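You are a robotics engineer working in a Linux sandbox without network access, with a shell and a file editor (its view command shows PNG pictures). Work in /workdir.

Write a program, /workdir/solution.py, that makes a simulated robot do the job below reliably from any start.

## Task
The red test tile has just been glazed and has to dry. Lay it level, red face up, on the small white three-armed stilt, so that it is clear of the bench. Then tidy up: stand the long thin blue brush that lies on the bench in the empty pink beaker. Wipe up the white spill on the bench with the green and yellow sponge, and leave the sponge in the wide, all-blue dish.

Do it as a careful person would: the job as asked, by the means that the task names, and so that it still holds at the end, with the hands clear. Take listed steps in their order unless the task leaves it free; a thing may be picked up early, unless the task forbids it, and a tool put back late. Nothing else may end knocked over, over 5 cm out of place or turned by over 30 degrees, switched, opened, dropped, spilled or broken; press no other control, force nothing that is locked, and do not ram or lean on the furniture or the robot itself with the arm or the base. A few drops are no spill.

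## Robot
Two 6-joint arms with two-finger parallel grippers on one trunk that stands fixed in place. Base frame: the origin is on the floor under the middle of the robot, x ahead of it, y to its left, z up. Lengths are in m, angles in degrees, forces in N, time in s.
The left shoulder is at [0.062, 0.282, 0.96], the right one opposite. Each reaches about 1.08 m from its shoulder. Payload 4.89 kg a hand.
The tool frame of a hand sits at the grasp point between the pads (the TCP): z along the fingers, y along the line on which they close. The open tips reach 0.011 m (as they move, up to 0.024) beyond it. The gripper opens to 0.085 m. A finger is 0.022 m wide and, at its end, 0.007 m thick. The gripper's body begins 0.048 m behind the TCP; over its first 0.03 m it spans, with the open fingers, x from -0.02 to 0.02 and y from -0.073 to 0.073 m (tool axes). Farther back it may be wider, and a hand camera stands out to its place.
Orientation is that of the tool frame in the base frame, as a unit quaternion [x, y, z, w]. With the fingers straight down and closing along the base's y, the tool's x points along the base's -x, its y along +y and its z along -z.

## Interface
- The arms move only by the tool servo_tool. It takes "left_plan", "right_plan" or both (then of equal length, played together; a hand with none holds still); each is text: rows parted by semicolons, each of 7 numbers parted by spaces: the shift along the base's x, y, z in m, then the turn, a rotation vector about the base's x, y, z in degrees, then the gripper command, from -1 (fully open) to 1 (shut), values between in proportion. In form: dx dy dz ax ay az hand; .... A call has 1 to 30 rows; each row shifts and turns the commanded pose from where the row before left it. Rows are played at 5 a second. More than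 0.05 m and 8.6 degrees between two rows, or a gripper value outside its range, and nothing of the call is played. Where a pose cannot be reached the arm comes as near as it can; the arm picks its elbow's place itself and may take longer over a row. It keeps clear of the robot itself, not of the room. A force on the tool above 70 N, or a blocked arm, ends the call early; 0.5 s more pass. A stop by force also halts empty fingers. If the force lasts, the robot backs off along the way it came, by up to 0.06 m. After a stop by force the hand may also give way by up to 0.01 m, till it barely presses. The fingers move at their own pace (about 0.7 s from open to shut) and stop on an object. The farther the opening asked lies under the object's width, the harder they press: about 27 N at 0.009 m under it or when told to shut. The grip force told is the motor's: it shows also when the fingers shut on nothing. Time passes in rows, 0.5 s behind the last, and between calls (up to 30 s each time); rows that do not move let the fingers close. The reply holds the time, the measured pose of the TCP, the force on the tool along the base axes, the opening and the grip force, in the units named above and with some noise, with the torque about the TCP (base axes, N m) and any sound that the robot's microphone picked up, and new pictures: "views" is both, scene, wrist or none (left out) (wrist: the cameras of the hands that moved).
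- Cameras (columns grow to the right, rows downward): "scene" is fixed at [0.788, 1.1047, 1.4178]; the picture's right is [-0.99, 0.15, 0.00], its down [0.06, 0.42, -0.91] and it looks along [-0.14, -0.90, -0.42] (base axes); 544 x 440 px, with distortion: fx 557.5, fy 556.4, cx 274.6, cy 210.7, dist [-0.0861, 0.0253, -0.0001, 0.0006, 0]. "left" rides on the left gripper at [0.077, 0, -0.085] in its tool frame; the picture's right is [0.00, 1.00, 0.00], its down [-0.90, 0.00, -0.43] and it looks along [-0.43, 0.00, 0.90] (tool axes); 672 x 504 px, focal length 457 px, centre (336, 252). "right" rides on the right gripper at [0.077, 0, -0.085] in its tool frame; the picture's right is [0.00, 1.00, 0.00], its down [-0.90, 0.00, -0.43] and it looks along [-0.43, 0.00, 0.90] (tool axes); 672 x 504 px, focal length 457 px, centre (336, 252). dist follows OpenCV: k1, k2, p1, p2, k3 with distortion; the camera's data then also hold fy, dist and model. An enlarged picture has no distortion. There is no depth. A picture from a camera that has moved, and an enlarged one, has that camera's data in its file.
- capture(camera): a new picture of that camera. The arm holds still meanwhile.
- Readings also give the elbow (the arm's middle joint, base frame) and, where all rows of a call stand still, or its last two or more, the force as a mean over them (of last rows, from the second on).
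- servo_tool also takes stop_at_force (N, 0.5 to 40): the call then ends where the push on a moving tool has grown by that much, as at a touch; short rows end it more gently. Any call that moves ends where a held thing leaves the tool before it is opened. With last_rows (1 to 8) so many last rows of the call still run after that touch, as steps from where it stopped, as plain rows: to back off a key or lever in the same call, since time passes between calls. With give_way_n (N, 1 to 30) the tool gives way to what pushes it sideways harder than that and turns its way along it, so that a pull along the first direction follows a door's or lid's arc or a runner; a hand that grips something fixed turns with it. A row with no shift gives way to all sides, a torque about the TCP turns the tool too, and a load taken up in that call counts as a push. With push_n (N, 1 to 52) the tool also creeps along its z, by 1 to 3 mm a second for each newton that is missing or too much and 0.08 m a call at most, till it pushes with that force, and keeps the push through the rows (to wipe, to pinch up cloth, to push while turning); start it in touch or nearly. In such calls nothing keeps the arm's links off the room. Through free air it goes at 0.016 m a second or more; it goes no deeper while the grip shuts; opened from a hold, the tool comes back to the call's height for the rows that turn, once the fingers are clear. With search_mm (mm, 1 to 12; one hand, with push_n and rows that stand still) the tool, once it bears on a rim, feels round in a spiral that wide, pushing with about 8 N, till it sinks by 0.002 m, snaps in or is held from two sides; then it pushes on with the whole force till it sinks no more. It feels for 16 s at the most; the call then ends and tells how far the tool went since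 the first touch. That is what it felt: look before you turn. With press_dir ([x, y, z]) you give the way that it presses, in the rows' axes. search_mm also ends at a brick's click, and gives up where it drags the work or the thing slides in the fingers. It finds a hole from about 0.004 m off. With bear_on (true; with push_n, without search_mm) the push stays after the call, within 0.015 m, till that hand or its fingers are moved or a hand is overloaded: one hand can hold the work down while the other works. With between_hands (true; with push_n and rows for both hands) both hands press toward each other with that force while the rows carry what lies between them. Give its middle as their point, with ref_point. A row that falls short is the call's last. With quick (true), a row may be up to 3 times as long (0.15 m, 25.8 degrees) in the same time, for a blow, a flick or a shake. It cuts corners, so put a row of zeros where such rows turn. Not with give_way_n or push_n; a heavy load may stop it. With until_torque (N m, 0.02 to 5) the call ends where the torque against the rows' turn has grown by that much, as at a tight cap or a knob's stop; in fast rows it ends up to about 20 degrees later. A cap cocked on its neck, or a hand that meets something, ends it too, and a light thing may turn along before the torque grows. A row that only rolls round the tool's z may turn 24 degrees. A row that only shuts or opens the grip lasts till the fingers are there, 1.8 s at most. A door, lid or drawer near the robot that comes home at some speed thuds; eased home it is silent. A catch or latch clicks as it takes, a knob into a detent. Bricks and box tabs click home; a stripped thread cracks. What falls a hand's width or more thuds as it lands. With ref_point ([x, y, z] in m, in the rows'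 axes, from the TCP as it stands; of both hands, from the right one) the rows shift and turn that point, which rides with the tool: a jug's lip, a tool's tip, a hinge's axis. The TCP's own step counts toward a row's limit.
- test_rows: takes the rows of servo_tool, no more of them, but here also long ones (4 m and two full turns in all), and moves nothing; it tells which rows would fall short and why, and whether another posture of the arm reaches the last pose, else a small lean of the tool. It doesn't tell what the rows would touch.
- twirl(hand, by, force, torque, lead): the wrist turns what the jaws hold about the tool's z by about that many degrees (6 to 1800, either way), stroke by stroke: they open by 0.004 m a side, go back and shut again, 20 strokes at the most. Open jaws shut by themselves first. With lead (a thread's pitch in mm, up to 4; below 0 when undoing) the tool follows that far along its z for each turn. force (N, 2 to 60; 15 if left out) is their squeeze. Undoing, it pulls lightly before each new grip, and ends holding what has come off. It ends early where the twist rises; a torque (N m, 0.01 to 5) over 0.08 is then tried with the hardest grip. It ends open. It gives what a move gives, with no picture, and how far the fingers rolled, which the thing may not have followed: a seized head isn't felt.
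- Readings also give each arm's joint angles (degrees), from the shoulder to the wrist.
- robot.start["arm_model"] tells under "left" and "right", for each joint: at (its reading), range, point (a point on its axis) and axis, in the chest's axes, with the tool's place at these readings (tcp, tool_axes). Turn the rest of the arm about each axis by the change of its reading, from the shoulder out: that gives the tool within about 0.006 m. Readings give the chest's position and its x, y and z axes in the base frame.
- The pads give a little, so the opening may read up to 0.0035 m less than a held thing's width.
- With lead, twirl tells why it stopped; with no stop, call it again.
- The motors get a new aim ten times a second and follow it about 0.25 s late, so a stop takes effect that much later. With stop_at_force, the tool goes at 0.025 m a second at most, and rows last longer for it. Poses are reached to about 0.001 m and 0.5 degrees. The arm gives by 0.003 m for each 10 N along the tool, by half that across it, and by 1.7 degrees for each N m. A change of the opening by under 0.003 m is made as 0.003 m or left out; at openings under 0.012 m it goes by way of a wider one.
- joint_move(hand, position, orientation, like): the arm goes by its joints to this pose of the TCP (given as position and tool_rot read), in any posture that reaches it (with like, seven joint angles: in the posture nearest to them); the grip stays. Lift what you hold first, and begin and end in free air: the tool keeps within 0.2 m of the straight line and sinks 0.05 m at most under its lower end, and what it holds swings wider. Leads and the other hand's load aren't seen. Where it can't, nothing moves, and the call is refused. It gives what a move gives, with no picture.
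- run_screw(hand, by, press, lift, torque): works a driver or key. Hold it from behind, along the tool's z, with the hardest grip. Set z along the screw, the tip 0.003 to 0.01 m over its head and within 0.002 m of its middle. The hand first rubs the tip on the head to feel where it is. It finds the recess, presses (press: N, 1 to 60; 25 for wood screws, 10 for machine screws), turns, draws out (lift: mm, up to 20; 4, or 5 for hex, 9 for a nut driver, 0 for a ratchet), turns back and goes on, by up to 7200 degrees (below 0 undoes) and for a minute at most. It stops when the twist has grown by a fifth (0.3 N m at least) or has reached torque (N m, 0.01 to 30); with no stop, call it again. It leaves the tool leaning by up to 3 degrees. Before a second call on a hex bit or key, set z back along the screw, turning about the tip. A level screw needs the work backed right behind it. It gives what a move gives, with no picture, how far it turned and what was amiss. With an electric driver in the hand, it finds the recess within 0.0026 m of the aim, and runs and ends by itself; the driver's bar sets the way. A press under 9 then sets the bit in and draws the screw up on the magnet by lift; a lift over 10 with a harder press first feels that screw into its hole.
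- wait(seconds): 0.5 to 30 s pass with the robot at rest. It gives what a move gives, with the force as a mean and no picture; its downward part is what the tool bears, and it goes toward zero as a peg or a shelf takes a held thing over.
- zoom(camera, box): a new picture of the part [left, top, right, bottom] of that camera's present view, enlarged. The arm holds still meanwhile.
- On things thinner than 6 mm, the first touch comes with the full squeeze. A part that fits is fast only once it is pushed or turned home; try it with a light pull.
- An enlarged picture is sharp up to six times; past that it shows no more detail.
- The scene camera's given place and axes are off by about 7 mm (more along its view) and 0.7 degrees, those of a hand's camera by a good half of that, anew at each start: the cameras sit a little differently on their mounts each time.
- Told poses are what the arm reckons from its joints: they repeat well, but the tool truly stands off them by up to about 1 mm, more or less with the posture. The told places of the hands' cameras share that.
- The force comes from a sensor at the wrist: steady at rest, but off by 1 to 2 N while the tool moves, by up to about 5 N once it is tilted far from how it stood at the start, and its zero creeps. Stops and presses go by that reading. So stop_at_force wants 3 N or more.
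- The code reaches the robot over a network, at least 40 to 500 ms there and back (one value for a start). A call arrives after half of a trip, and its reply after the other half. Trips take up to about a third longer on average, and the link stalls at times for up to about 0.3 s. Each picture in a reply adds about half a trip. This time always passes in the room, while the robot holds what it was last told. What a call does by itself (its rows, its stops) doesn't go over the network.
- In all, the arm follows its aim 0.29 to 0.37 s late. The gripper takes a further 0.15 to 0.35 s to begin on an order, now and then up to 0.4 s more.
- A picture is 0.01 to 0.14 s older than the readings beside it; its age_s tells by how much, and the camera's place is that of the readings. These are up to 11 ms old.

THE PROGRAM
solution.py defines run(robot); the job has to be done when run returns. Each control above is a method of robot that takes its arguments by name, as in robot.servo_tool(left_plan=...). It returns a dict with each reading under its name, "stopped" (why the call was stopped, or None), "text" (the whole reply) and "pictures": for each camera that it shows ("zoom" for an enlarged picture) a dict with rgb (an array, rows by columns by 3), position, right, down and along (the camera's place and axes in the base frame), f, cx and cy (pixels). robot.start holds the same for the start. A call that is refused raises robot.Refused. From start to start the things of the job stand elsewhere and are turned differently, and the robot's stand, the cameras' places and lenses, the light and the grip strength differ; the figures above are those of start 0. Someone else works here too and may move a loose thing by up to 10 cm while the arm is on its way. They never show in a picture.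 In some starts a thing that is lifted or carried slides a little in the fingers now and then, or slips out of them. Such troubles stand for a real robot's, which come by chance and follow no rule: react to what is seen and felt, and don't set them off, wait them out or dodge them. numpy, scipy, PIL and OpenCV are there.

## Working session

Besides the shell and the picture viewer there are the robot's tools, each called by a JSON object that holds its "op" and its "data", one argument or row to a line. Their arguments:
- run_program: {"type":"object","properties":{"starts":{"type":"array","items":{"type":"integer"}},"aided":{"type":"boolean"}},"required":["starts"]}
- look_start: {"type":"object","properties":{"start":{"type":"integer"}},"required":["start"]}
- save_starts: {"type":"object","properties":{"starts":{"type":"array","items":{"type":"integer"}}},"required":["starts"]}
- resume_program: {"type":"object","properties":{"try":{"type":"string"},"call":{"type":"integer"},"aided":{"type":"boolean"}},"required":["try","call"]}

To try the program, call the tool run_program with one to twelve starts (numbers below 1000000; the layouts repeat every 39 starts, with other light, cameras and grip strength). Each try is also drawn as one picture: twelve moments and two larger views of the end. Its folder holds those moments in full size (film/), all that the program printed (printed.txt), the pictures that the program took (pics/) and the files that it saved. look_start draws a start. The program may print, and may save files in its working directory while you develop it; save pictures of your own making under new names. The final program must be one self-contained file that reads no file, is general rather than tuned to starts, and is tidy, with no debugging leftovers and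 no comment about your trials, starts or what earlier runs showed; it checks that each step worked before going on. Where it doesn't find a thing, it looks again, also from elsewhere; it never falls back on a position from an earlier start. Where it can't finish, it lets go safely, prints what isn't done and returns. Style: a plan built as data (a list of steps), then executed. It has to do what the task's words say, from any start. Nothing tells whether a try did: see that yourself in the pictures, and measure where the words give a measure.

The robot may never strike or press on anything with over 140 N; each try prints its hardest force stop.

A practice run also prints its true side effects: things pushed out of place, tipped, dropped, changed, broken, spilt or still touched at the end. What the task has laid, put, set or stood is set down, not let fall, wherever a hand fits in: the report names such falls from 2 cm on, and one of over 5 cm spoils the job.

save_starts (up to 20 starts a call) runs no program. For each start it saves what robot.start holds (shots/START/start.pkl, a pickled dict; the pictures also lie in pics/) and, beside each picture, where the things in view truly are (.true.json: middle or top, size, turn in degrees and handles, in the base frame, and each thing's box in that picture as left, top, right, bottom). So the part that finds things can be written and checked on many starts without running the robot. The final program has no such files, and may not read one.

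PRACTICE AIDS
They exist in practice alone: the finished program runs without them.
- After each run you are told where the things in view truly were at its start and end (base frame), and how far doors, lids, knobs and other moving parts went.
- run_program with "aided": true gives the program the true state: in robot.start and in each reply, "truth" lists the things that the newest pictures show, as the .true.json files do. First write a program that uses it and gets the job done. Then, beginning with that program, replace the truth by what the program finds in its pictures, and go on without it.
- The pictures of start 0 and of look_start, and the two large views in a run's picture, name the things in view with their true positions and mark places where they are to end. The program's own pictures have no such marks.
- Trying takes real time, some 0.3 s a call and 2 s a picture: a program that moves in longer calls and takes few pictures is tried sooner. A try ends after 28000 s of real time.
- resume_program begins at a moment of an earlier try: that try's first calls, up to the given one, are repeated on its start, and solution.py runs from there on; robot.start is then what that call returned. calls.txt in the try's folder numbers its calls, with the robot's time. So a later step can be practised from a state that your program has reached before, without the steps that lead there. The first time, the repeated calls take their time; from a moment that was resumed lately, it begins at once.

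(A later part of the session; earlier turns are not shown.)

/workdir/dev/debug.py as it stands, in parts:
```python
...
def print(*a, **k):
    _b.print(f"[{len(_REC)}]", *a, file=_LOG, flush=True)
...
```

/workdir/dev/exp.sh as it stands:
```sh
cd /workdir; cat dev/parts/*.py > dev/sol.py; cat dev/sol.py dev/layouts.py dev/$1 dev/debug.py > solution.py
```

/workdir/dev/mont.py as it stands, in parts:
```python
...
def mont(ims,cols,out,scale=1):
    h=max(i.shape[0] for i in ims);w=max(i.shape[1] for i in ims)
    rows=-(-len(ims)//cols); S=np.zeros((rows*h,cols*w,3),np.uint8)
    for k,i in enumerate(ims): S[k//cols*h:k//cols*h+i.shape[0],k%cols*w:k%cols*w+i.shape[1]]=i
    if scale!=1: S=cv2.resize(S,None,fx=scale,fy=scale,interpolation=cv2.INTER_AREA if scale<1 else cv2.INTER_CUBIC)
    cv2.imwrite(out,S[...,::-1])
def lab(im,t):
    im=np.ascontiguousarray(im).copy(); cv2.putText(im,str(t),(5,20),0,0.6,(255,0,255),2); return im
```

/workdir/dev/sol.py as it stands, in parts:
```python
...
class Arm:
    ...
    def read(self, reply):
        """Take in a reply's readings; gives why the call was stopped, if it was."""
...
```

View /workdir/view/a.png

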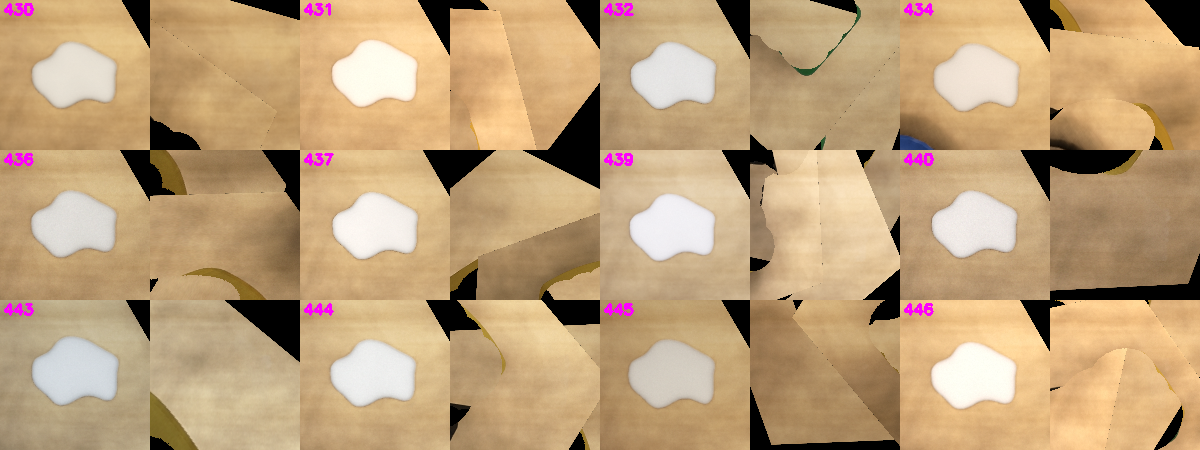

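```bash
cd /workdir; python3 - <<'E'
import ast,re,collections
src=open('dev/sol.py').read(); t=ast.parse(src)
uses=collections.Counter()
for n in ast.walk(t):
    if isinstance(n,ast.Name) and isinstance(n.ctx,ast.Load): uses[n.id]+=1
    if isinstance(n,ast.Attribute) and isinstance(n.ctx,ast.Load): uses[n.attr]+=1
defs=[]
for n in ast.walk(t):
    if isinstance(n,(ast.FunctionDef,ast.ClassDef)): defs.append(n.name)
    if isinstance(n,ast.Attribute) and isinstance(n.ctx,ast.Store): defs.append(n.attr)
    if isinstance(n,(ast.Import,ast.ImportFrom)): defs+=[a.asname or a.name for a in n.names]
for n in t.body:
    if isinstance(n,ast.Assign): defs+=[x.id for tt in n.targets for x in ast.walk(tt) if isinstance(x,ast.Name)]
print('unused',sorted({d for d in defs if not uses[d] and not d.startswith('__')}))
for f in ast.walk(t):
    if isinstance(f,ast.FunctionDef):
        st={x.id for x in ast.walk(f) if isinstance(x,ast.Name) and isinstance(x.ctx,ast.Store)}|{a.arg for a in f.args.args}
        ld={x.id for x in ast.walk(f) if isinstance(x,ast.Name) and isinstance(x.ctx,ast.Load)}
        u=st-ld-{'_','self'}
        if u: print('unused local',f.name,u)
print([l.strip() for l in src.split('\n') if re.search(r'print\(|open\(|truth|pickle|imwrite|sleep',l)])
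print([l.strip() for l in src.split('\n') if '#' in l and '-----' not in l])
print(max(map(len,src.split('\n'))), src.count('\n'), repr(src[-60:]))
E
cat dev/parts/10_geom.py | grep -n '"""' | cut -c1-150; sed -n '1,/^SHAPES/p' dev/parts/20_vision.py | grep -n '"""' | cut -c1-150
```

```text
unused ['run']
unused local is_clean {'name', 'base'}
['print(f"Trouble: {trouble}.")', 'print(f"Not done: {step.aim}.")']
["# The fittings of the bench, measured from the middle of the extruder's front edge.", '# extruder', '# tile press', '# banding wheel, pug mill, wedging slab with its lumps and jars, clay scraps, back board', '# ---- getting about', '# ---- looking', '# ---- taking hold', '# ---- putting down', '# ---- wiping', '# ---- checking the results']
120 1704 '  for arm in worker.arms:\n        attempt(worker.park, arm)\n'
4:    """Rotation matrices about a base axis (0, 1 or 2)."""
16:    """4 x 4 frames from their axes (as columns) and origins."""
24:    """The tool frame at a pose. All angles zero: fingers down, camera on the robot's side.
28:    """
41:    """The frame of a thing at a place: on its underside, with x along its length."""
52:    """Points given in a frame (or in each of many), seen from outside it."""
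63:    """A pose drawn back along the fingers."""
72:    """All combinations of the given values, one to a row."""
89:    """The area (x0, x1, y0, y1) within reach of a place."""
94:    """Pattern search for the best score near start; score takes many rows at once."""
111:    """How far the fingertips reach beyond the TCP."""
122:    """How high above the bench the lowest corner of the fingertips is."""
127:    """Points over a finger's pad, brought to the middle plane of the hand."""
136:    """Balls (x, y, z, radius) that fill the two fingers, in the tool frame."""
172:    """The kinematics of one arm (side 1 is left, -1 right), elbow up."""
179:        """The arm's heading, and how far ahead of and above the shoulder the wrist is."""
185:        """Poses of tool frames, with the yaw counted so that the last joint is in its range."""
191:        """For each pose: the degrees left to the nearest joint limit, and balls along the links."""
24:    """One picture, with colours taken relative to the bench's wood and what some balls hide left out."""
43:        """The same view with the bench's level raised, for things that lie on something."""
53:        """Where the rays through these pixels meet a level plane."""
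58:        """How much of a colour shows at points; NaN where unseen."""
67:        """A colour seen from above over area (x0, x1, y0, y1): the cells' points and amounts."""
73:        """How well probes fit in each of the frames (-1 to 1), and the share of them in sight."""
89:    """Pairs of points on a thing, one with more of a colour than the other.
92:    """
101:    """A probe across an edge, with more of the colour inside than outside."""
108:    """Points along an anticlockwise polygon, and the outward direction at each."""
143:    """The blue handle runs from the -x end to the dark ferrule; the bristles are at +x."""
164:    """The beaker seen aslant from afar, with x pointing away from the camera."""
179:    """The sponge on one of its narrow sides, with its green face toward +y."""
192:    """Points along edges (start, end, outward) and their mirror images in y, with directions."""
199:    """The feet and the top plate of the blue stand, about the middle of its front edge."""
211:    """How a thing looks: a patch of colour to seed the search, and probes to confirm it."""
```

```bash
cd /workdir; cp dev/sol.py solution.py; python3 -c "import solution; print(solution.run, len(solution.PLAN))"; rm -rf __pycache__; md5sum solution.py
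```

```text
<function run at 0x7f9ef320ee80> 4
780f31a21a53aae6e26545c6166058c5  solution.py
```

{"op": "run_program", "data": {
  "starts": [448,449,450,452,454,455,466,467,464,456,457,429]
}}

```text
start 448: the program ran to its end; ended at 433 s after 218 calls; force stops 0; side effects: none; picture: runs/036_start448/film.png
truly, at the start (base frame, m): glaze test tile middle [0.844, -0.068, 0.884], turned -43.0 degrees; kiln stilt middle [0.625, 0.063, 0.884], turned -120.0 degrees; underglaze brush middle [0.921, 0.219, 0.884], turned -162.0 degrees; bisque beaker middle [0.694, 0.349, 0.932], turned 19.0 degrees; sponge middle [1.038, -0.044, 0.896]; stoneware dish middle [0.98, -0.326, 0.895], turned -176.0 degrees; powdered enamel plaque middle [0.705, 0.18, 0.882], turned -80.0 degrees
truly, at the end (base frame, m): glaze test tile middle [0.629, 0.069, 0.892], turned -29.0 degrees; kiln stilt middle [0.625, 0.063, 0.884], turned -120.0 degrees; underglaze brush middle [0.682, 0.325, 0.974], turned -105.0 degrees; bisque beaker middle [0.694, 0.349, 0.932], turned 19.0 degrees; sponge middle [0.979, -0.327, 0.907]; stoneware dish middle [0.98, -0.326, 0.895], turned -176.0 degrees; clay slug middle [0.63, -0.55, 0.902], turned -90.0 degrees
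truly, parts that move: clay extruder ram slides from 0 (shut) to 75 (open) mm: -0 at the start, -0 to -0 on the way, -0 at the end; clay extruder lever turns from 0 (shut) to 70 (open) degrees: -0 at the start, -0 to -0 on the way, -0 at the end; clay bench stamps drawer slides from 0 (shut) to 317 (open) mm: 0 at the start, 0 to 0 on the way, 0 at the end; tile press lever turns from 0 (shut) to 70 (open) degrees: -0 at the start, -0 to -0 on the way, -0 at the end; tile press ram slides from 0 (shut) to 60 (open) mm: -0 at the start, -0 to -0 on the way, -0 at the end; pug mill lid turns from 0 (shut) to 100 (open) degrees: -0 at the start, -0 to -0 on the way, -0 at the end; clay bench cloths drawer slides from 0 (shut) to 317 (open) mm: 0 at the start, 0 to 0 on the way, 0 at the end; banding wheel top turns from 0 (shut) to 360 (open) degrees: -0 at the start, -0 to -0 on the way, -0 at the end

start 449: the program ran to its end; ended at 277 s after 192 calls; force stops 0; side effects: none; picture: runs/036_start449/film.png
truly, at the start (base frame, m): glaze test tile middle [0.682, 0.029, 0.884], turned 10.0 degrees; kiln stilt middle [0.633, 0.295, 0.884], turned 10.0 degrees; underglaze brush middle [0.796, 0.144, 0.884], turned -3.0 degrees; bisque beaker middle [0.735, 0.417, 0.932], turned -167.0 degrees; sponge middle [0.882, 0.03, 0.896]; stoneware dish middle [0.835, -0.308, 0.895], turned -2.0 degrees
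truly, at the end (base frame, m): glaze test tile middle [0.625, 0.292, 0.892], turned -75.0 degrees; kiln stilt middle [0.633, 0.295, 0.884], turned 10.0 degrees; underglaze brush middle [0.758, 0.407, 0.973], turned -29.0 degrees; bisque beaker middle [0.735, 0.417, 0.932], turned -167.0 degrees; sponge middle [0.832, -0.309, 0.907]; stoneware dish middle [0.835, -0.308, 0.895], turned -2.0 degrees; clay slug middle [0.63, -0.5, 0.902], turned -90.0 degrees
truly, parts that move: clay extruder ram slides from 0 (shut) to 75 (open) mm: -0 at the start, -0 to -0 on the way, -0 at the end; clay extruder lever turns from 0 (shut) to 70 (open) degrees: -0 at the start, -0 to -0 on the way, -0 at the end; clay bench stamps drawer slides from 0 (shut) to 317 (open) mm: 0 at the start, 0 to 0 on the way, 0 at the end; tile press lever turns from 0 (shut) to 70 (open) degrees: -0 at the start, -0 to -0 on the way, -0 at the end; tile press ram slides from 0 (shut) to 60 (open) mm: -0 at the start, -0 to -0 on the way, -0 at the end; banding wheel top turns from 0 (shut) to 360 (open) degrees: -0 at the start, -0 to -0 on the way, -0 at the end; clay bench sponges drawer slides from 0 (shut) to 317 (open) mm: 0 at the start, 0 to 0 on the way, 0 at the end; clay bench cloths drawer slides from 0 (shut) to 317 (open) mm: 0 at the start, 0 to 0 on the way, 0 at the end

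start 450: the program ran to its end; ended at 348 s after 225 calls; force stops 0; side effects: none; picture: runs/036_start450/film.png
truly, at the start (base frame, m): glaze test tile middle [0.702, 0.088, 0.884], turned 100.0 degrees; kiln stilt middle [0.607, 0.174, 0.884], turned 163.0 degrees; underglaze brush middle [0.872, 0.307, 0.884], turned 10.0 degrees; bisque beaker middle [0.773, 0.408, 0.932], turned 101.0 degrees; sponge middle [0.939, -0.013, 0.896]; stoneware dish middle [0.851, -0.37, 0.895], turned -90.0 degrees; powdered enamel plaque middle [0.691, 0.23, 0.882], turned -80.0 degrees
truly, at the end (base frame, m): glaze test tile middle [0.613, 0.171, 0.892], turned 29.0 degrees; underglaze brush middle [0.787, 0.431, 0.974], turned 44.0 degrees; bisque beaker middle [0.773, 0.408, 0.932], turned 101.0 degrees; sponge middle [0.848, -0.371, 0.907]; stoneware dish middle [0.851, -0.37, 0.895], turned -90.0 degrees; clay slug middle [0.63, -0.5, 0.902], turned -90.0 degrees
truly, parts that move: clay extruder ram slides from 0 (shut) to 75 (open) mm: -0 at the start, -0 to -0 on the way, -0 at the end; clay extruder lever turns from 0 (shut) to 70 (open) degrees: -0 at the start, -0 to -0 on the way, -0 at the end; clay bench stamps drawer slides from 0 (shut) to 317 (open) mm: 0 at the start, 0 to 0 on the way, 0 at the end; tile press lever turns from 0 (shut) to 70 (open) degrees: -0 at the start, -0 to -0 on the way, -0 at the end; tile press ram slides from 0 (shut) to 60 (open) mm: -0 at the start, -0 to -0 on the way, -0 at the end; pug mill lid turns from 0 (shut) to 100 (open) degrees: -0 at the start, -0 to -0 on the way, -0 at the end; banding wheel top turns from 0 (shut) to 360 (open) degrees: -0 at the start, -0 to -0 on the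 way, -0 at the end; clay bench sponges drawer slides from 0 (shut) to 317 (open) mm: 0 at the start, 0 to 0 on the way, 0 at the end

start 452: the program ran to its end; ended at 330 s after 198 calls; force stops 0; side effects: none; picture: runs/036_start452/film.png
truly, at the start (base frame, m): glaze test tile middle [0.562, 0.156, 0.884], turned -63.0 degrees; kiln stilt middle [0.56, -0.019, 0.884], turned 9.0 degrees; underglaze brush middle [0.724, 0.163, 0.884], turned 175.0 degrees; bisque beaker middle [0.685, 0.43, 0.932], turned -169.0 degrees; sponge middle [0.905, -0.005, 0.896]; stoneware dish middle [0.752, -0.46, 0.895], turned 174.0 degrees; powdered enamel plaque middle [0.616, 0.23, 0.882], turned -80.0 degrees
truly, at the end (base frame, m): glaze test tile middle [0.554, -0.02, 0.892], turned -75.0 degrees; underglaze brush middle [0.675, 0.406, 0.973], turned -106.0 degrees; bisque beaker middle [0.685, 0.43, 0.932], turned -169.0 degrees; sponge middle [0.752, -0.459, 0.907]; stoneware dish middle [0.752, -0.46, 0.895], turned 174.0 degrees; clay slug middle [0.58, -0.5, 0.902], turned -90.0 degrees
truly, parts that move: clay extruder ram slides from 0 (shut) to 75 (open) mm: -0 at the start, -0 to -0 on the way, -0 at the end; clay extruder lever turns from 0 (shut) to 70 (open) degrees: -0 at the start, -0 to -0 on the way, -0 at the end; tile press lever turns from 0 (shut) to 70 (open) degrees: -0 at the start, -0 to -0 on the way, -0 at the end; clay bench stamps drawer slides from 0 (shut) to 317 (open) mm: 0 at the start, 0 to 0 on the way, 0 at the end; tile press ram slides from 0 (shut) to 60 (open) mm: -0 at the start, -0 to -0 on the way, -0 at the end; pug mill lid turns from 0 (shut) to 100 (open) degrees: -0 at the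 start, -0 to -0 on the way, -0 at the end; banding wheel top turns from 0 (shut) to 360 (open) degrees: -0 at the start, -0 to -0 on the way, -0 at the end; clay bench cloths drawer slides from 0 (shut) to 317 (open) mm: 0 at the start, 0 to 0 on the way, 0 at the end

start 454: the program ran to its end; ended at 373 s after 209 calls; force stops 0; side effects: none; picture: runs/036_start454/film.png
truly, at the start (base frame, m): glaze test tile middle [0.733, 0.036, 0.884], turned -10.0 degrees; kiln stilt middle [0.647, 0.337, 0.884], turned -65.0 degrees; underglaze brush middle [0.877, 0.188, 0.884], turned -86.0 degrees; bisque beaker middle [0.83, 0.454, 0.932], turned 172.0 degrees; sponge middle [1.007, 0.011, 0.896]; stoneware dish middle [0.895, -0.383, 0.895], turned -79.0 degrees
truly, at the end (base frame, m): glaze test tile middle [0.644, 0.341, 0.892], turned -30.0 degrees; kiln stilt middle [0.647, 0.337, 0.884], turned -65.0 degrees; underglaze brush middle [0.853, 0.442, 0.973], turned -30.0 degrees; bisque beaker middle [0.83, 0.454, 0.932], turned 172.0 degrees; sponge middle [0.894, -0.385, 0.907]; stoneware dish middle [0.895, -0.383, 0.895], turned -79.0 degrees
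truly, parts that move: clay extruder ram slides from 0 (shut) to 75 (open) mm: -0 at the start, -0 to -0 on the way, -0 at the end; clay bench stamps drawer slides from 0 (shut) to 317 (open) mm: 0 at the start, 0 to 0 on the way, 0 at the end; clay extruder lever turns from 0 (shut) to 70 (open) degrees: -0 at the start, -0 to -0 on the way, -0 at the end; tile press lever turns from 0 (shut) to 70 (open) degrees: -0 at the start, -0 to -0 on the way, -0 at the end; tile press ram slides from 0 (shut) to 60 (open) mm: -0 at the start, -0 to -0 on the way, -0 at the end; banding wheel top turns from 0 (shut) to 360 (open) degrees: -0 at the start, -0 to -0 on the way, -0 at the end; clay bench sponges drawer slides from 0 (shut) to 317 (open) mm: 0 at the start, 0 to 0 on the way, 0 at the end; clay bench tools drawer slides from 0 (shut) to 317 (open) mm: 0 at the start, 0 to 0 on the way, 0 at the end

start 455: the program ran to its end; ended at 315 s after 185 calls; force stops 0; side effects: none; picture: runs/036_start455/film.png
truly, at the start (base frame, m): glaze test tile middle [0.648, -0.055, 0.884], turned -49.0 degrees; kiln stilt middle [0.893, 0.22, 0.884], turned -67.0 degrees; underglaze brush middle [0.82, 0.009, 0.884], turned 49.0 degrees; bisque beaker middle [0.917, 0.469, 0.932], turned -165.0 degrees; sponge middle [1.0, 0.017, 0.896]; stoneware dish middle [0.854, -0.454, 0.895], turned 8.0 degrees
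truly, at the end (base frame, m): glaze test tile middle [0.888, 0.228, 0.892], turned -30.0 degrees; underglaze brush middle [0.931, 0.492, 0.974], turned 45.0 degrees; bisque beaker middle [0.917, 0.469, 0.932], turned -165.0 degrees; sponge middle [0.853, -0.452, 0.907]; stoneware dish middle [0.854, -0.454, 0.895], turned 8.0 degrees
truly, parts that move: clay extruder ram slides from 0 (shut) to 75 (open) mm: -0 at the start, -0 to -0 on the way, -0 at the end; clay bench stamps drawer slides from 0 (shut) to 317 (open) mm: 0 at the start, 0 to 0 on the way, 0 at the end; clay extruder lever turns from 0 (shut) to 70 (open) degrees: -0 at the start, -0 to -0 on the way, -0 at the end; tile press lever turns from 0 (shut) to 70 (open) degrees: -0 at the start, -0 to -0 on the way, -0 at the end; tile press ram slides from 0 (shut) to 60 (open) mm: -0 at the start, -0 to -0 on the way, -0 at the end; banding wheel top turns from 0 (shut) to 360 (open) degrees: -0 at the start, -0 to -0 on the way, -0 at the end; clay bench cloths drawer slides from 0 (shut) to 317 (open) mm: 0 at the start, 0 to 0 on the way, 0 at the end; clay bench tools drawer slides from 0 (shut) to 317 (open) mm: 0 at the start, 0 to 0 on the way, 0 at the end

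start 466: the program ran to its end; ended at 1361 s after 563 calls; force stops 0; side effects: clay sponge was laid on the spill, not wiped over it; picture: runs/036_start466/film.png
truly, at the start (base frame, m): glaze test tile middle [0.765, 0.159, 0.884], turned -113.0 degrees; kiln stilt middle [0.696, 0.067, 0.884], turned 89.0 degrees; underglaze brush middle [0.856, 0.001, 0.884], turned -78.0 degrees; bisque beaker middle [0.669, 0.331, 0.932], turned 33.0 degrees; sponge middle [1.031, 0.015, 0.896]; stoneware dish middle [0.754, -0.456, 0.895], turned -81.0 degrees
truly, at the end (base frame, m): glaze test tile middle [0.698, 0.061, 0.892], turned -120.0 degrees; kiln stilt middle [0.696, 0.067, 0.884], turned 89.0 degrees; underglaze brush middle [0.874, -0.055, 0.884], turned -78.0 degrees; bisque beaker middle [0.669, 0.331, 0.932], turned 33.0 degrees; sponge middle [1.031, 0.015, 0.896]; stoneware dish middle [0.754, -0.456, 0.895], turned -81.0 degrees; clay slug middle [0.63, -0.5, 0.902], turned -90.0 degrees
truly, parts that move: clay extruder ram slides from 0 (shut) to 75 (open) mm: -0 at the start, -0 to -0 on the way, -0 at the end; clay extruder lever turns from 0 (shut) to 70 (open) degrees: -0 at the start, -0 to -0 on the way, -0 at the end; clay bench stamps drawer slides from 0 (shut) to 317 (open) mm: 0 at the start, 0 to 0 on the way, 0 at the end; tile press lever turns from 0 (shut) to 70 (open) degrees: -0 at the start, -0 to -0 on the way, -0 at the end; tile press ram slides from 0 (shut) to 60 (open) mm: -0 at the start, -0 to -0 on the way, -0 at the end; pug mill lid turns from 0 (shut) to 100 (open) degrees: -0 at the start, -0 to -0 on the way, -0 at the end; banding wheel top turns from 0 (shut) to 360 (open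) degrees: -0 at the start, -0 to -0 on the way, -0 at the end; clay bench cloths drawer slides from 0 (shut) to 317 (open) mm: 0 at the start, 0 to 0 on the way, 0 at the end
Trouble: no good grip on the brush was found.
Trouble: no good grip on the brush was found.
Trouble: no good grip on the brush was found.
Trouble: no good grip on the brush was found.
Not done: stand the brush in the beaker.
Trouble: the sponge is out of reach.
Trouble: the sponge is out of reach.
Trouble: the sponge is out of reach.
Trouble: the sponge is out of reach.
Trouble: the sponge is out of reach.
Trouble: the sponge is out of reach.
Trouble: the sponge is out of reach.
Trouble: the sponge is out of reach.
Not done: wipe up the spill.
Trouble: the sponge is out of reach.
Trouble: the sponge is out of reach.
Trouble: the sponge is out of reach.
Trouble: the sponge is out of reach.
Trouble: the sponge is out of reach.
Trouble: the sponge is out of reach.
Trouble: the sponge is out of reach.
Trouble: the sponge is out of reach.
Not done: leave the sponge in the dish.

start 467: the program ran to its end; ended at 369 s after 224 calls; force stops 0; side effects: none; picture: runs/036_start467/film.png
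truly, at the start (base frame, m): glaze test tile middle [0.588, 0.078, 0.884], turned 142.0 degrees; kiln stilt middle [0.749, 0.192, 0.884], turned -125.0 degrees; underglaze brush middle [0.867, 0.34, 0.884], turned -123.0 degrees; bisque beaker middle [0.736, 0.325, 0.932], turned -24.0 degrees; sponge middle [0.973, 0.008, 0.896]; stoneware dish middle [0.85, -0.455, 0.895], turned -180.0 degrees; powdered enamel plaque middle [0.675, 0.23, 0.882], turned -80.0 degrees
truly, at the end (base frame, m): glaze test tile middle [0.752, 0.198, 0.892], turned 165.0 degrees; underglaze brush middle [0.726, 0.3, 0.973], turned -119.0 degrees; bisque beaker middle [0.736, 0.325, 0.932], turned -23.0 degrees; sponge middle [0.851, -0.454, 0.907]; stoneware dish middle [0.85, -0.455, 0.895], turned -180.0 degrees; clay slug middle [0.63, -0.5, 0.902], turned -90.0 degrees
truly, parts that move: clay extruder ram slides from 0 (shut) to 75 (open) mm: -0 at the start, -0 to -0 on the way, -0 at the end; clay extruder lever turns from 0 (shut) to 70 (open) degrees: -0 at the start, -0 to -0 on the way, -0 at the end; tile press lever turns from 0 (shut) to 70 (open) degrees: -0 at the start, -0 to -0 on the way, -0 at the end; clay bench stamps drawer slides from 0 (shut) to 317 (open) mm: 0 at the start, 0 to 0 on the way, 0 at the end; tile press ram slides from 0 (shut) to 60 (open) mm: -0 at the start, -0 to -0 on the way, -0 at the end; pug mill lid turns from 0 (shut) to 100 (open) degrees: -0 at the start, -0 to -0 on the way, -0 at the end; banding wheel top turns from 0 (shut) to 360 (open) degrees: -0 at the start, -0 to -0 on the way, -0 at the end; clay bench cloths drawer slides from 0 (shut) to 317 (open) mm: 0 at the start, 0 to 0 on the way, 0 at the end

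start 464: the program ran to its end; ended at 443 s after 265 calls; force stops 0; side effects: none; picture: runs/036_start464/film.png
truly, at the start (base frame, m): glaze test tile middle [0.683, 0.038, 0.884], turned 51.0 degrees; kiln stilt middle [0.57, 0.184, 0.884], turned 91.0 degrees; underglaze brush middle [0.873, 0.029, 0.884], turned -25.0 degrees; bisque beaker middle [0.765, 0.478, 0.932], turned 25.0 degrees; sponge middle [0.9, 0.158, 0.896]; stoneware dish middle [0.787, -0.425, 0.895], turned 5.0 degrees; powdered enamel plaque middle [0.63, 0.247, 0.882], turned -80.0 degrees
truly, at the end (base frame, m): glaze test tile middle [0.57, 0.176, 0.892], turned 45.0 degrees; underglaze brush middle [0.79, 0.469, 0.973], turned -13.0 degrees; bisque beaker middle [0.765, 0.478, 0.932], turned 25.0 degrees; sponge middle [0.787, -0.423, 0.907]; stoneware dish middle [0.787, -0.425, 0.895], turned 5.0 degrees; clay slug middle [0.63, -0.5, 0.902], turned -90.0 degrees
truly, parts that move: clay extruder ram slides from 0 (shut) to 75 (open) mm: -0 at the start, -0 to -0 on the way, -0 at the end; clay extruder lever turns from 0 (shut) to 70 (open) degrees: -0 at the start, -0 to -0 on the way, -0 at the end; clay bench stamps drawer slides from 0 (shut) to 317 (open) mm: 0 at the start, 0 to 0 on the way, 0 at the end; tile press lever turns from 0 (shut) to 70 (open) degrees: -0 at the start, -0 to -0 on the way, -0 at the end; tile press ram slides from 0 (shut) to 60 (open) mm: -0 at the start, -0 to -0 on the way, -0 at the end; pug mill lid turns from 0 (shut) to 100 (open) degrees: -0 at the start, -0 to -0 on the way, -0 at the end; banding wheel top turns from 0 (shut) to 360 (open) degrees: -0 at the start, -0 to -0 on the way, -0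 at the end; clay bench cloths drawer slides from 0 (shut) to 317 (open) mm: 0 at the start, 0 to 0 on the way, 0 at the end
Trouble: the left hand did not get to its pose (stopped in row 6 (left hand): the held thing left the tool; the commanded pose is now the measured one).
Trouble: the left hand did not get to its pose (stopped in row 4 (left hand): the held thing left the tool; the commanded pose is now the measured one).

start 456: the program ran to its end; ended at 431 s after 247 calls; force stops 0; side effects: none; picture: runs/036_start456/film.png
truly, at the start (base frame, m): glaze test tile middle [0.659, 0.106, 0.884], turned 66.0 degrees; kiln stilt middle [0.806, 0.301, 0.884], turned -178.0 degrees; underglaze brush middle [0.916, 0.269, 0.884], turned 75.0 degrees; bisque beaker middle [0.727, 0.402, 0.932], turned 58.0 degrees; sponge middle [1.027, 0.073, 0.896]; stoneware dish middle [0.834, -0.326, 0.895], turned -89.0 degrees
truly, at the end (base frame, m): glaze test tile middle [0.814, 0.301, 0.892], turned 74.0 degrees; kiln stilt middle [0.806, 0.301, 0.884], turned -178.0 degrees; underglaze brush middle [0.736, 0.376, 0.974], turned -85.0 degrees; bisque beaker middle [0.727, 0.402, 0.932], turned 58.0 degrees; sponge middle [0.834, -0.326, 0.907]; stoneware dish middle [0.834, -0.326, 0.895], turned -89.0 degrees; clay slug middle [0.63, -0.45, 0.902], turned -90.0 degrees
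truly, parts that move: clay extruder ram slides from 0 (shut) to 75 (open) mm: -0 at the start, -0 to -0 on the way, -0 at the end; clay extruder lever turns from 0 (shut) to 70 (open) degrees: -0 at the start, -0 to -0 on the way, -0 at the end; clay bench stamps drawer slides from 0 (shut) to 317 (open) mm: 0 at the start, 0 to 0 on the way, 0 at the end; tile press lever turns from 0 (shut) to 70 (open) degrees: -0 at the start, -0 to -0 on the way, -0 at the end; tile press ram slides from 0 (shut) to 60 (open) mm: -0 at the start, -0 to -0 on the way, -0 at the end; banding wheel top turns from 0 (shut) to 360 (open) degrees: -0 at the start, -0 to -0 on the way, -0 at the end; clay bench sponges drawer slides from 0 (shut) to 317 (open) mm: 0 at the start, 0 to 0 on the way, 0 at the end; clay bench cloths drawer slides from 0 (shut) to 317 (open) mm: 0 at the start, 0 to 0 on the way, 0 at the end

start 457: the program ran to its end; ended at 697 s after 359 calls; force stops 0; side effects: clay sponge tipped; clay sponge was dropped, not set down; clay sponge was laid on the spill, not wiped over it; picture: runs/036_start457/film.png
truly, at the start (base frame, m): glaze test tile middle [0.415, -0.012, 0.884], turned -159.0 degrees; kiln stilt middle [0.344, 0.071, 0.884], turned 77.0 degrees; underglaze brush middle [0.548, 0.124, 0.884], turned 69.0 degrees; bisque beaker middle [0.452, 0.448, 0.932], turned 86.0 degrees; sponge middle [0.852, -0.023, 0.896]; stoneware dish middle [0.62, -0.34, 0.895], turned 4.0 degrees; tile press lever middle [0.743, 0.058, 1.233], turned to -0.0 degrees (shut 0.0, open 70.0); clay extruder lever middle [0.751, -0.222, 1.328], turned to -0.0 degrees (shut 0.0, open 70.0); tile press ram middle [0.765, 0.1, 1.009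], slid to -0.0 (shut 0.0, open 0.06); powdered enamel plaque middle [0.45, 0.18, 0.882], turned -80.0 degrees; clay extruder ram middle [0.76, -0.18, 1.156], slid to -0.0 (shut 0.0, open 0.075); banding wheel top middle [0.77, 0.37, 0.96], turned to -0.0 degrees (shut 0.0, open 360.0); underglaze pan middle [0.48, -0.38, 0.89], turned -90.0 degrees; banding wheel middle [0.77, 0.37, 0.915], turned -90.0 degrees
truly, at the end (base frame, m): glaze test tile middle [0.342, 0.065, 0.892], turned 180.0 degrees; kiln stilt middle [0.344, 0.071, 0.884], turned 77.0 degrees; underglaze brush middle [0.44, 0.47, 0.973], turned 121.0 degrees; bisque beaker middle [0.452, 0.448, 0.932], turned 86.0 degrees; sponge middle [0.9, -0.104, 0.916]; stoneware dish middle [0.62, -0.34, 0.895], turned 4.0 degrees; clay slug middle [0.38, -0.55, 0.902], turned -90.0 degrees; underglaze pan middle [0.48, -0.38, 0.89], turned -90.0 degrees; clay scrap middle [0.45, -0.65, 0.907], turned -90.0 degrees; stoneware clay lump middle [0.45, 0.7, 0.934]; terracotta clay lump middle [0.6, 0.68, 0.934]
truly, parts that move: tile press lever turns from 0 (shut) to 70 (open) degrees: -0 at the start, -0 to -0 on the way, -0 at the end; clay extruder lever turns from 0 (shut) to 70 (open) degrees: -0 at the start, -0 to -0 on the way, -0 at the end; tile press ram slides from 0 (shut) to 60 (open) mm: -0 at the start, -0 to -0 on the way, -0 at the end; clay extruder ram slides from 0 (shut) to 75 (open) mm: -0 at the start, -0 to -0 on the way, -0 at the end; banding wheel top turns from 0 (shut) to 360 (open) degrees: -0 at the start, -0 to -0 on the way, -0 at the end; pug mill lid turns from 0 (shut) to 100 (open) degrees: -0 at the start, -0 to -0 on the way, -0 at the end; clay bench cloths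 drawer slides from 0 (shut) to 317 (open) mm: 0 at the start, 0 to 0 on the way, 0 at the end; clay bench tools drawer slides from 0 (shut) to 317 (open) mm: 0 at the start, 0 to 0 on the way, 0 at the end
Trouble: the sponge is out of reach.
Trouble: the sponge is out of reach.
Trouble: the sponge is out of reach.
Trouble: the sponge is out of reach.
Trouble: the sponge is out of reach.
Trouble: the sponge is out of reach.
Trouble: the sponge is out of reach.
Trouble: the sponge is out of reach.
Not done: wipe up the spill.
Trouble: the sponge is out of reach.
Trouble: the sponge is out of reach.
Trouble: the sponge is out of reach.
Trouble: the sponge is out of reach.
Trouble: the sponge is out of reach.
Trouble: the sponge is out of reach.
Trouble: the sponge is out of reach.
Trouble: the sponge is out of reach.
Not done: leave the sponge in the dish.

start 429: the program ran to its end; ended at 346 s after 196 calls; force stops 0; side effects: none; picture: runs/036_start429/film.png
truly, at the start (base frame, m): glaze test tile middle [0.669, 0.079, 0.884], turned -122.0 degrees; kiln stilt middle [0.834, 0.019, 0.884], turned 128.0 degrees; underglaze brush middle [0.853, 0.349, 0.884], turned -7.0 degrees; bisque beaker middle [0.732, 0.555, 0.932], turned -137.0 degrees; sponge middle [0.947, 0.136, 0.897]; stoneware dish middle [0.89, -0.378, 0.895], turned -172.0 degrees; powdered enamel plaque middle [0.714, 0.28, 0.882], turned -80.0 degrees
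truly, at the end (base frame, m): glaze test tile middle [0.839, 0.015, 0.892], turned -106.0 degrees; kiln stilt middle [0.834, 0.019, 0.884], turned 128.0 degrees; underglaze brush middle [0.759, 0.553, 0.973], turned -11.0 degrees; bisque beaker middle [0.732, 0.555, 0.932], turned -137.0 degrees; sponge middle [0.891, -0.378, 0.907]; stoneware dish middle [0.89, -0.378, 0.895], turned -172.0 degrees
truly, parts that move: clay extruder ram slides from 0 (shut) to 75 (open) mm: -0 at the start, -0 to -0 on the way, -0 at the end; clay bench stamps drawer slides from 0 (shut) to 317 (open) mm: 0 at the start, 0 to 0 on the way, 0 at the end; clay extruder lever turns from 0 (shut) to 70 (open) degrees: -0 at the start, -0 to -0 on the way, -0 at the end; tile press lever turns from 0 (shut) to 70 (open) degrees: -0 at the start, -0 to -0 on the way, -0 at the end; tile press ram slides from 0 (shut) to 60 (open) mm: -0 at the start, -0 to -0 on the way, -0 at the end; banding wheel top turns from 0 (shut) to 360 (open) degrees: -0 at the start, -0 to -0 on the way, -0 at the end; clay bench cloths drawer slides from 0 (shut) to 317 (open) mm: 0 at the start, 0 to 0 on the way, 0 at the end; pug mill lid turns from 0 (shut) to 100 (open) degrees: -0 at the start, -0 to -0 on the way, -0 at the end
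```

```bash
cd /workdir; for d in runs/036_*; do echo "== $d $(ls $d/pics | grep -c png)"; cut -c1-150 $d/printed.txt; done
```

```text
== runs/036_start429 46
== runs/036_start448 52
== runs/036_start449 53
== runs/036_start450 62
== runs/036_start452 50
== runs/036_start454 53
== runs/036_start455 42
== runs/036_start456 69
== runs/036_start457 89
Trouble: the sponge is out of reach.
Trouble: the sponge is out of reach.
Trouble: the sponge is out of reach.
Trouble: the sponge is out of reach.
Trouble: the sponge is out of reach.
Trouble: the sponge is out of reach.
Trouble: the sponge is out of reach.
Trouble: the sponge is out of reach.
Not done: wipe up the spill.
Trouble: the sponge is out of reach.
Trouble: the sponge is out of reach.
Trouble: the sponge is out of reach.
Trouble: the sponge is out of reach.
Trouble: the sponge is out of reach.
Trouble: the sponge is out of reach.
Trouble: the sponge is out of reach.
Trouble: the sponge is out of reach.
Not done: leave the sponge in the dish.
== runs/036_start464 53
Trouble: the left hand did not get to its pose (stopped in row 6 (left hand): the held thing left the tool; the commanded pose is now the measured one
Trouble: the left hand did not get to its pose (stopped in row 4 (left hand): the held thing left the tool; the commanded pose is now the measured one
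== runs/036_start466 131
Trouble: no good grip on the brush was found.
Trouble: no good grip on the brush was found.
Trouble: no good grip on the brush was found.
Trouble: no good grip on the brush was found.
Not done: stand the brush in the beaker.
Trouble: the sponge is out of reach.
Trouble: the sponge is out of reach.
Trouble: the sponge is out of reach.
Trouble: the sponge is out of reach.
Trouble: the sponge is out of reach.
Trouble: the sponge is out of reach.
Trouble: the sponge is out of reach.
Trouble: the sponge is out of reach.
Not done: wipe up the spill.
Trouble: the sponge is out of reach.
Trouble: the sponge is out of reach.
Trouble: the sponge is out of reach.
Trouble: the sponge is out of reach.
Trouble: the sponge is out of reach.
Trouble: the sponge is out of reach.
Trouble: the sponge is out of reach.
Trouble: the sponge is out of reach.
Not done: leave the sponge in the dish.
== runs/036_start467 65
```

```bash
cd /workdir; md5sum solution.py dev/sol.py; ls runs/036_start466 runs/036_start466/pics | head -20; ls runs/036_start466/pics | grep png | tr '\n' ' ' | cut -c1-2500
```

```text
780f31a21a53aae6e26545c6166058c5  solution.py
780f31a21a53aae6e26545c6166058c5  dev/sol.py
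runs/036_start466:
calls.txt
film
film.png
pics
printed.txt
solution.py

runs/036_start466/pics:
000_left.json
000_left.png
000_right.json
000_right.png
000_scene.json
000_scene.png
005_left.json
005_left.png
010_right.json
010_right.png
013_right.json
000_left.png 000_right.png 000_scene.png 005_left.png 010_right.png 013_right.png 017_right.png 020_right.png 024_right.png 029_right.png 034_right.png 039_right.png 044_left.png 045_zoom.png 049_left.png 053_left.png 057_left.png 060_zoom.png 063_left.png 066_zoom.png 068_zoom.png 071_left.png 084_left.png 098_left.png 101_left.png 106_left.png 110_left.png 115_right.png 121_right.png 127_left.png 134_right.png 138_right.png 143_left.png 149_right.png 155_right.png 160_left.png 166_right.png 171_right.png 176_left.png 182_right.png 186_right.png 191_left.png 197_right.png 201_right.png 211_left.png 216_right.png 220_right.png 224_left.png 230_right.png 234_right.png 239_left.png 244_right.png 249_right.png 253_left.png 259_right.png 264_right.png 269_left.png 274_right.png 278_right.png 283_left.png 288_right.png 294_right.png 303_left.png 308_right.png 313_right.png 317_left.png 323_right.png 327_right.png 331_left.png 337_right.png 341_right.png 345_left.png 350_right.png 355_right.png 359_left.png 364_right.png 368_right.png 373_left.png 378_right.png 382_right.png 392_left.png 396_right.png 401_right.png 405_left.png 411_right.png 415_right.png 419_left.png 425_right.png 430_right.png 434_left.png 439_right.png 444_right.png 448_left.png 453_right.png 457_right.png 461_left.png 467_right.png 472_right.png 483_right.png 486_right.png 489_right.png 496_right.png 499_right.png 504_right.png 507_right.png 512_right.png 515_right.png 521_right.png 524_right.png 529_right.png 532_right.png 537_right.png 540_right.png 545_right.png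 548_right.png 556_right.png 559_right.png 564_right.png 567_right.png 572_right.png 575_right.png 580_right.png 584_right.png 589_right.png 592_right.png 597_right.png 600_right.png 605_right.png 608_right.png 613_right.png 617_right.png 
```

View /workdir/runs/036_start466/film.png

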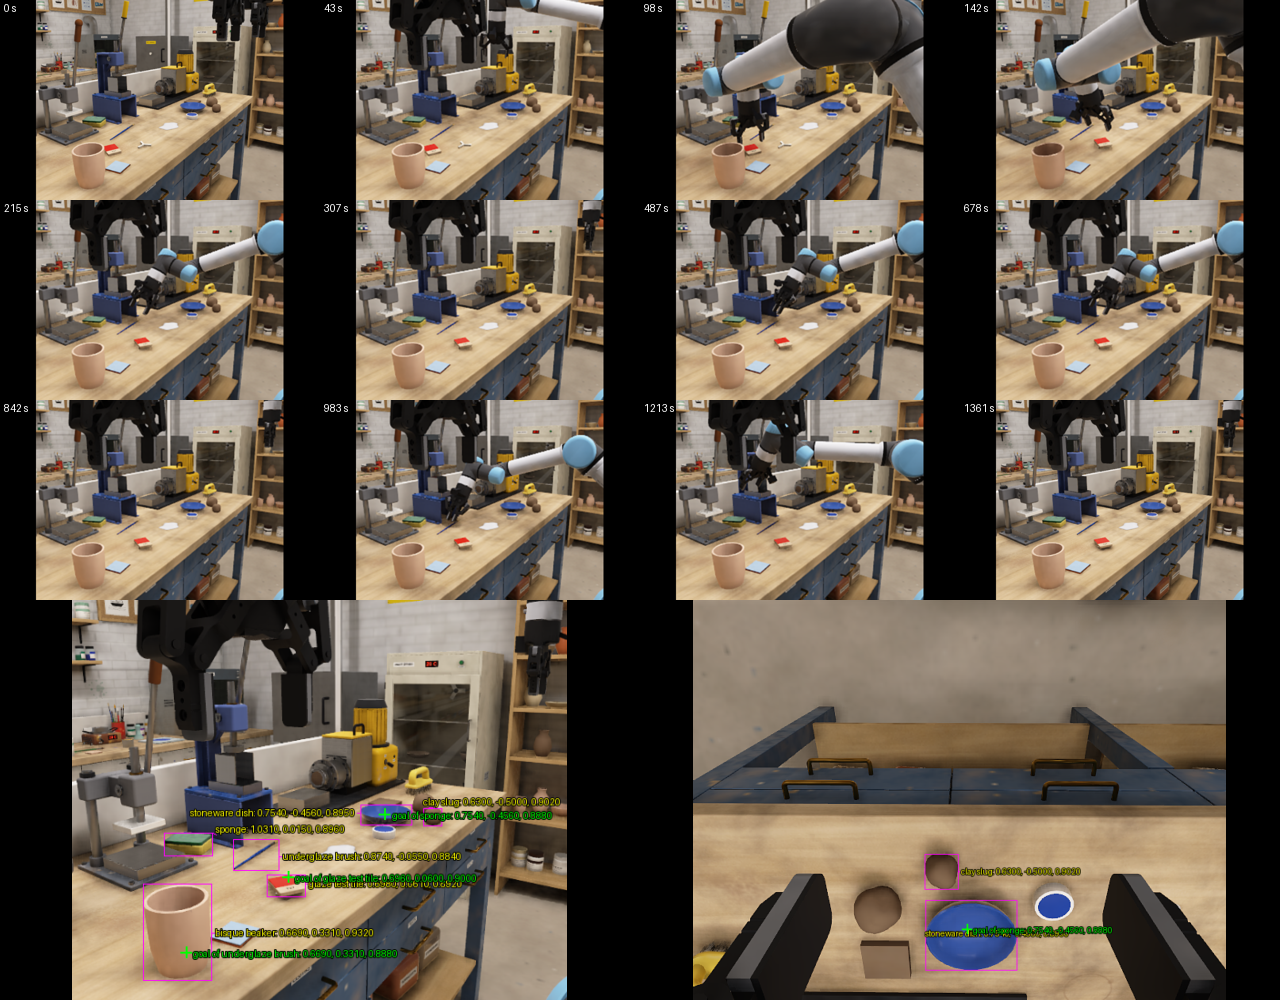

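```bash
cd /workdir/dev; cat mont.py; cat > pics.py <<'E'
import sys,glob,cv2,numpy as np,json
from mont import *
d=glob.glob(f'/workdir/runs/*{sys.argv[1]}')[-1]; lo,hi=int(sys.argv[2]),int(sys.argv[3])
fs=[f for f in sorted(glob.glob(d+'/pics/*.png')) if lo<=int(f.split('/')[-1][:3])<=hi and 'zoom' not in f]
ims=[lab(cv2.resize(cv2.imread(f)[...,::-1],(672,504)),f.split('/')[-1][:-4]) for f in fs]
cols=int(sys.argv[4]) if sys.argv[4:] else 4
mont(ims,cols,'/workdir/view/rec.png',min(1,2/cols))
E
python3 pics.py 036_start466 100 160; cat ../runs/036_start466/pics/121_right.json | cut -c1-600
```

```text
import sys,pickle,numpy as np,cv2
def mont(ims,cols,out,scale=1):
    h=max(i.shape[0] for i in ims);w=max(i.shape[1] for i in ims)
    rows=-(-len(ims)//cols); S=np.zeros((rows*h,cols*w,3),np.uint8)
    for k,i in enumerate(ims): S[k//cols*h:k//cols*h+i.shape[0],k%cols*w:k%cols*w+i.shape[1]]=i
    if scale!=1: S=cv2.resize(S,None,fx=scale,fy=scale,interpolation=cv2.INTER_AREA if scale<1 else cv2.INTER_CUBIC)
    cv2.imwrite(out,S[...,::-1])
def lab(im,t):
    im=np.ascontiguousarray(im).copy(); cv2.putText(im,str(t),(5,20),0,0.6,(255,0,255),2); return im
{"position": [0.8413, -0.0555, 1.0405], "right": [0.9575, 0.1849, 0.2215], "down": [0.2066, -0.9752, -0.0786], "along": [0.2014, 0.121, -0.972], "f": 457.3, "cx": 336.0, "cy": 252.0, "age_s": 0.045}
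```

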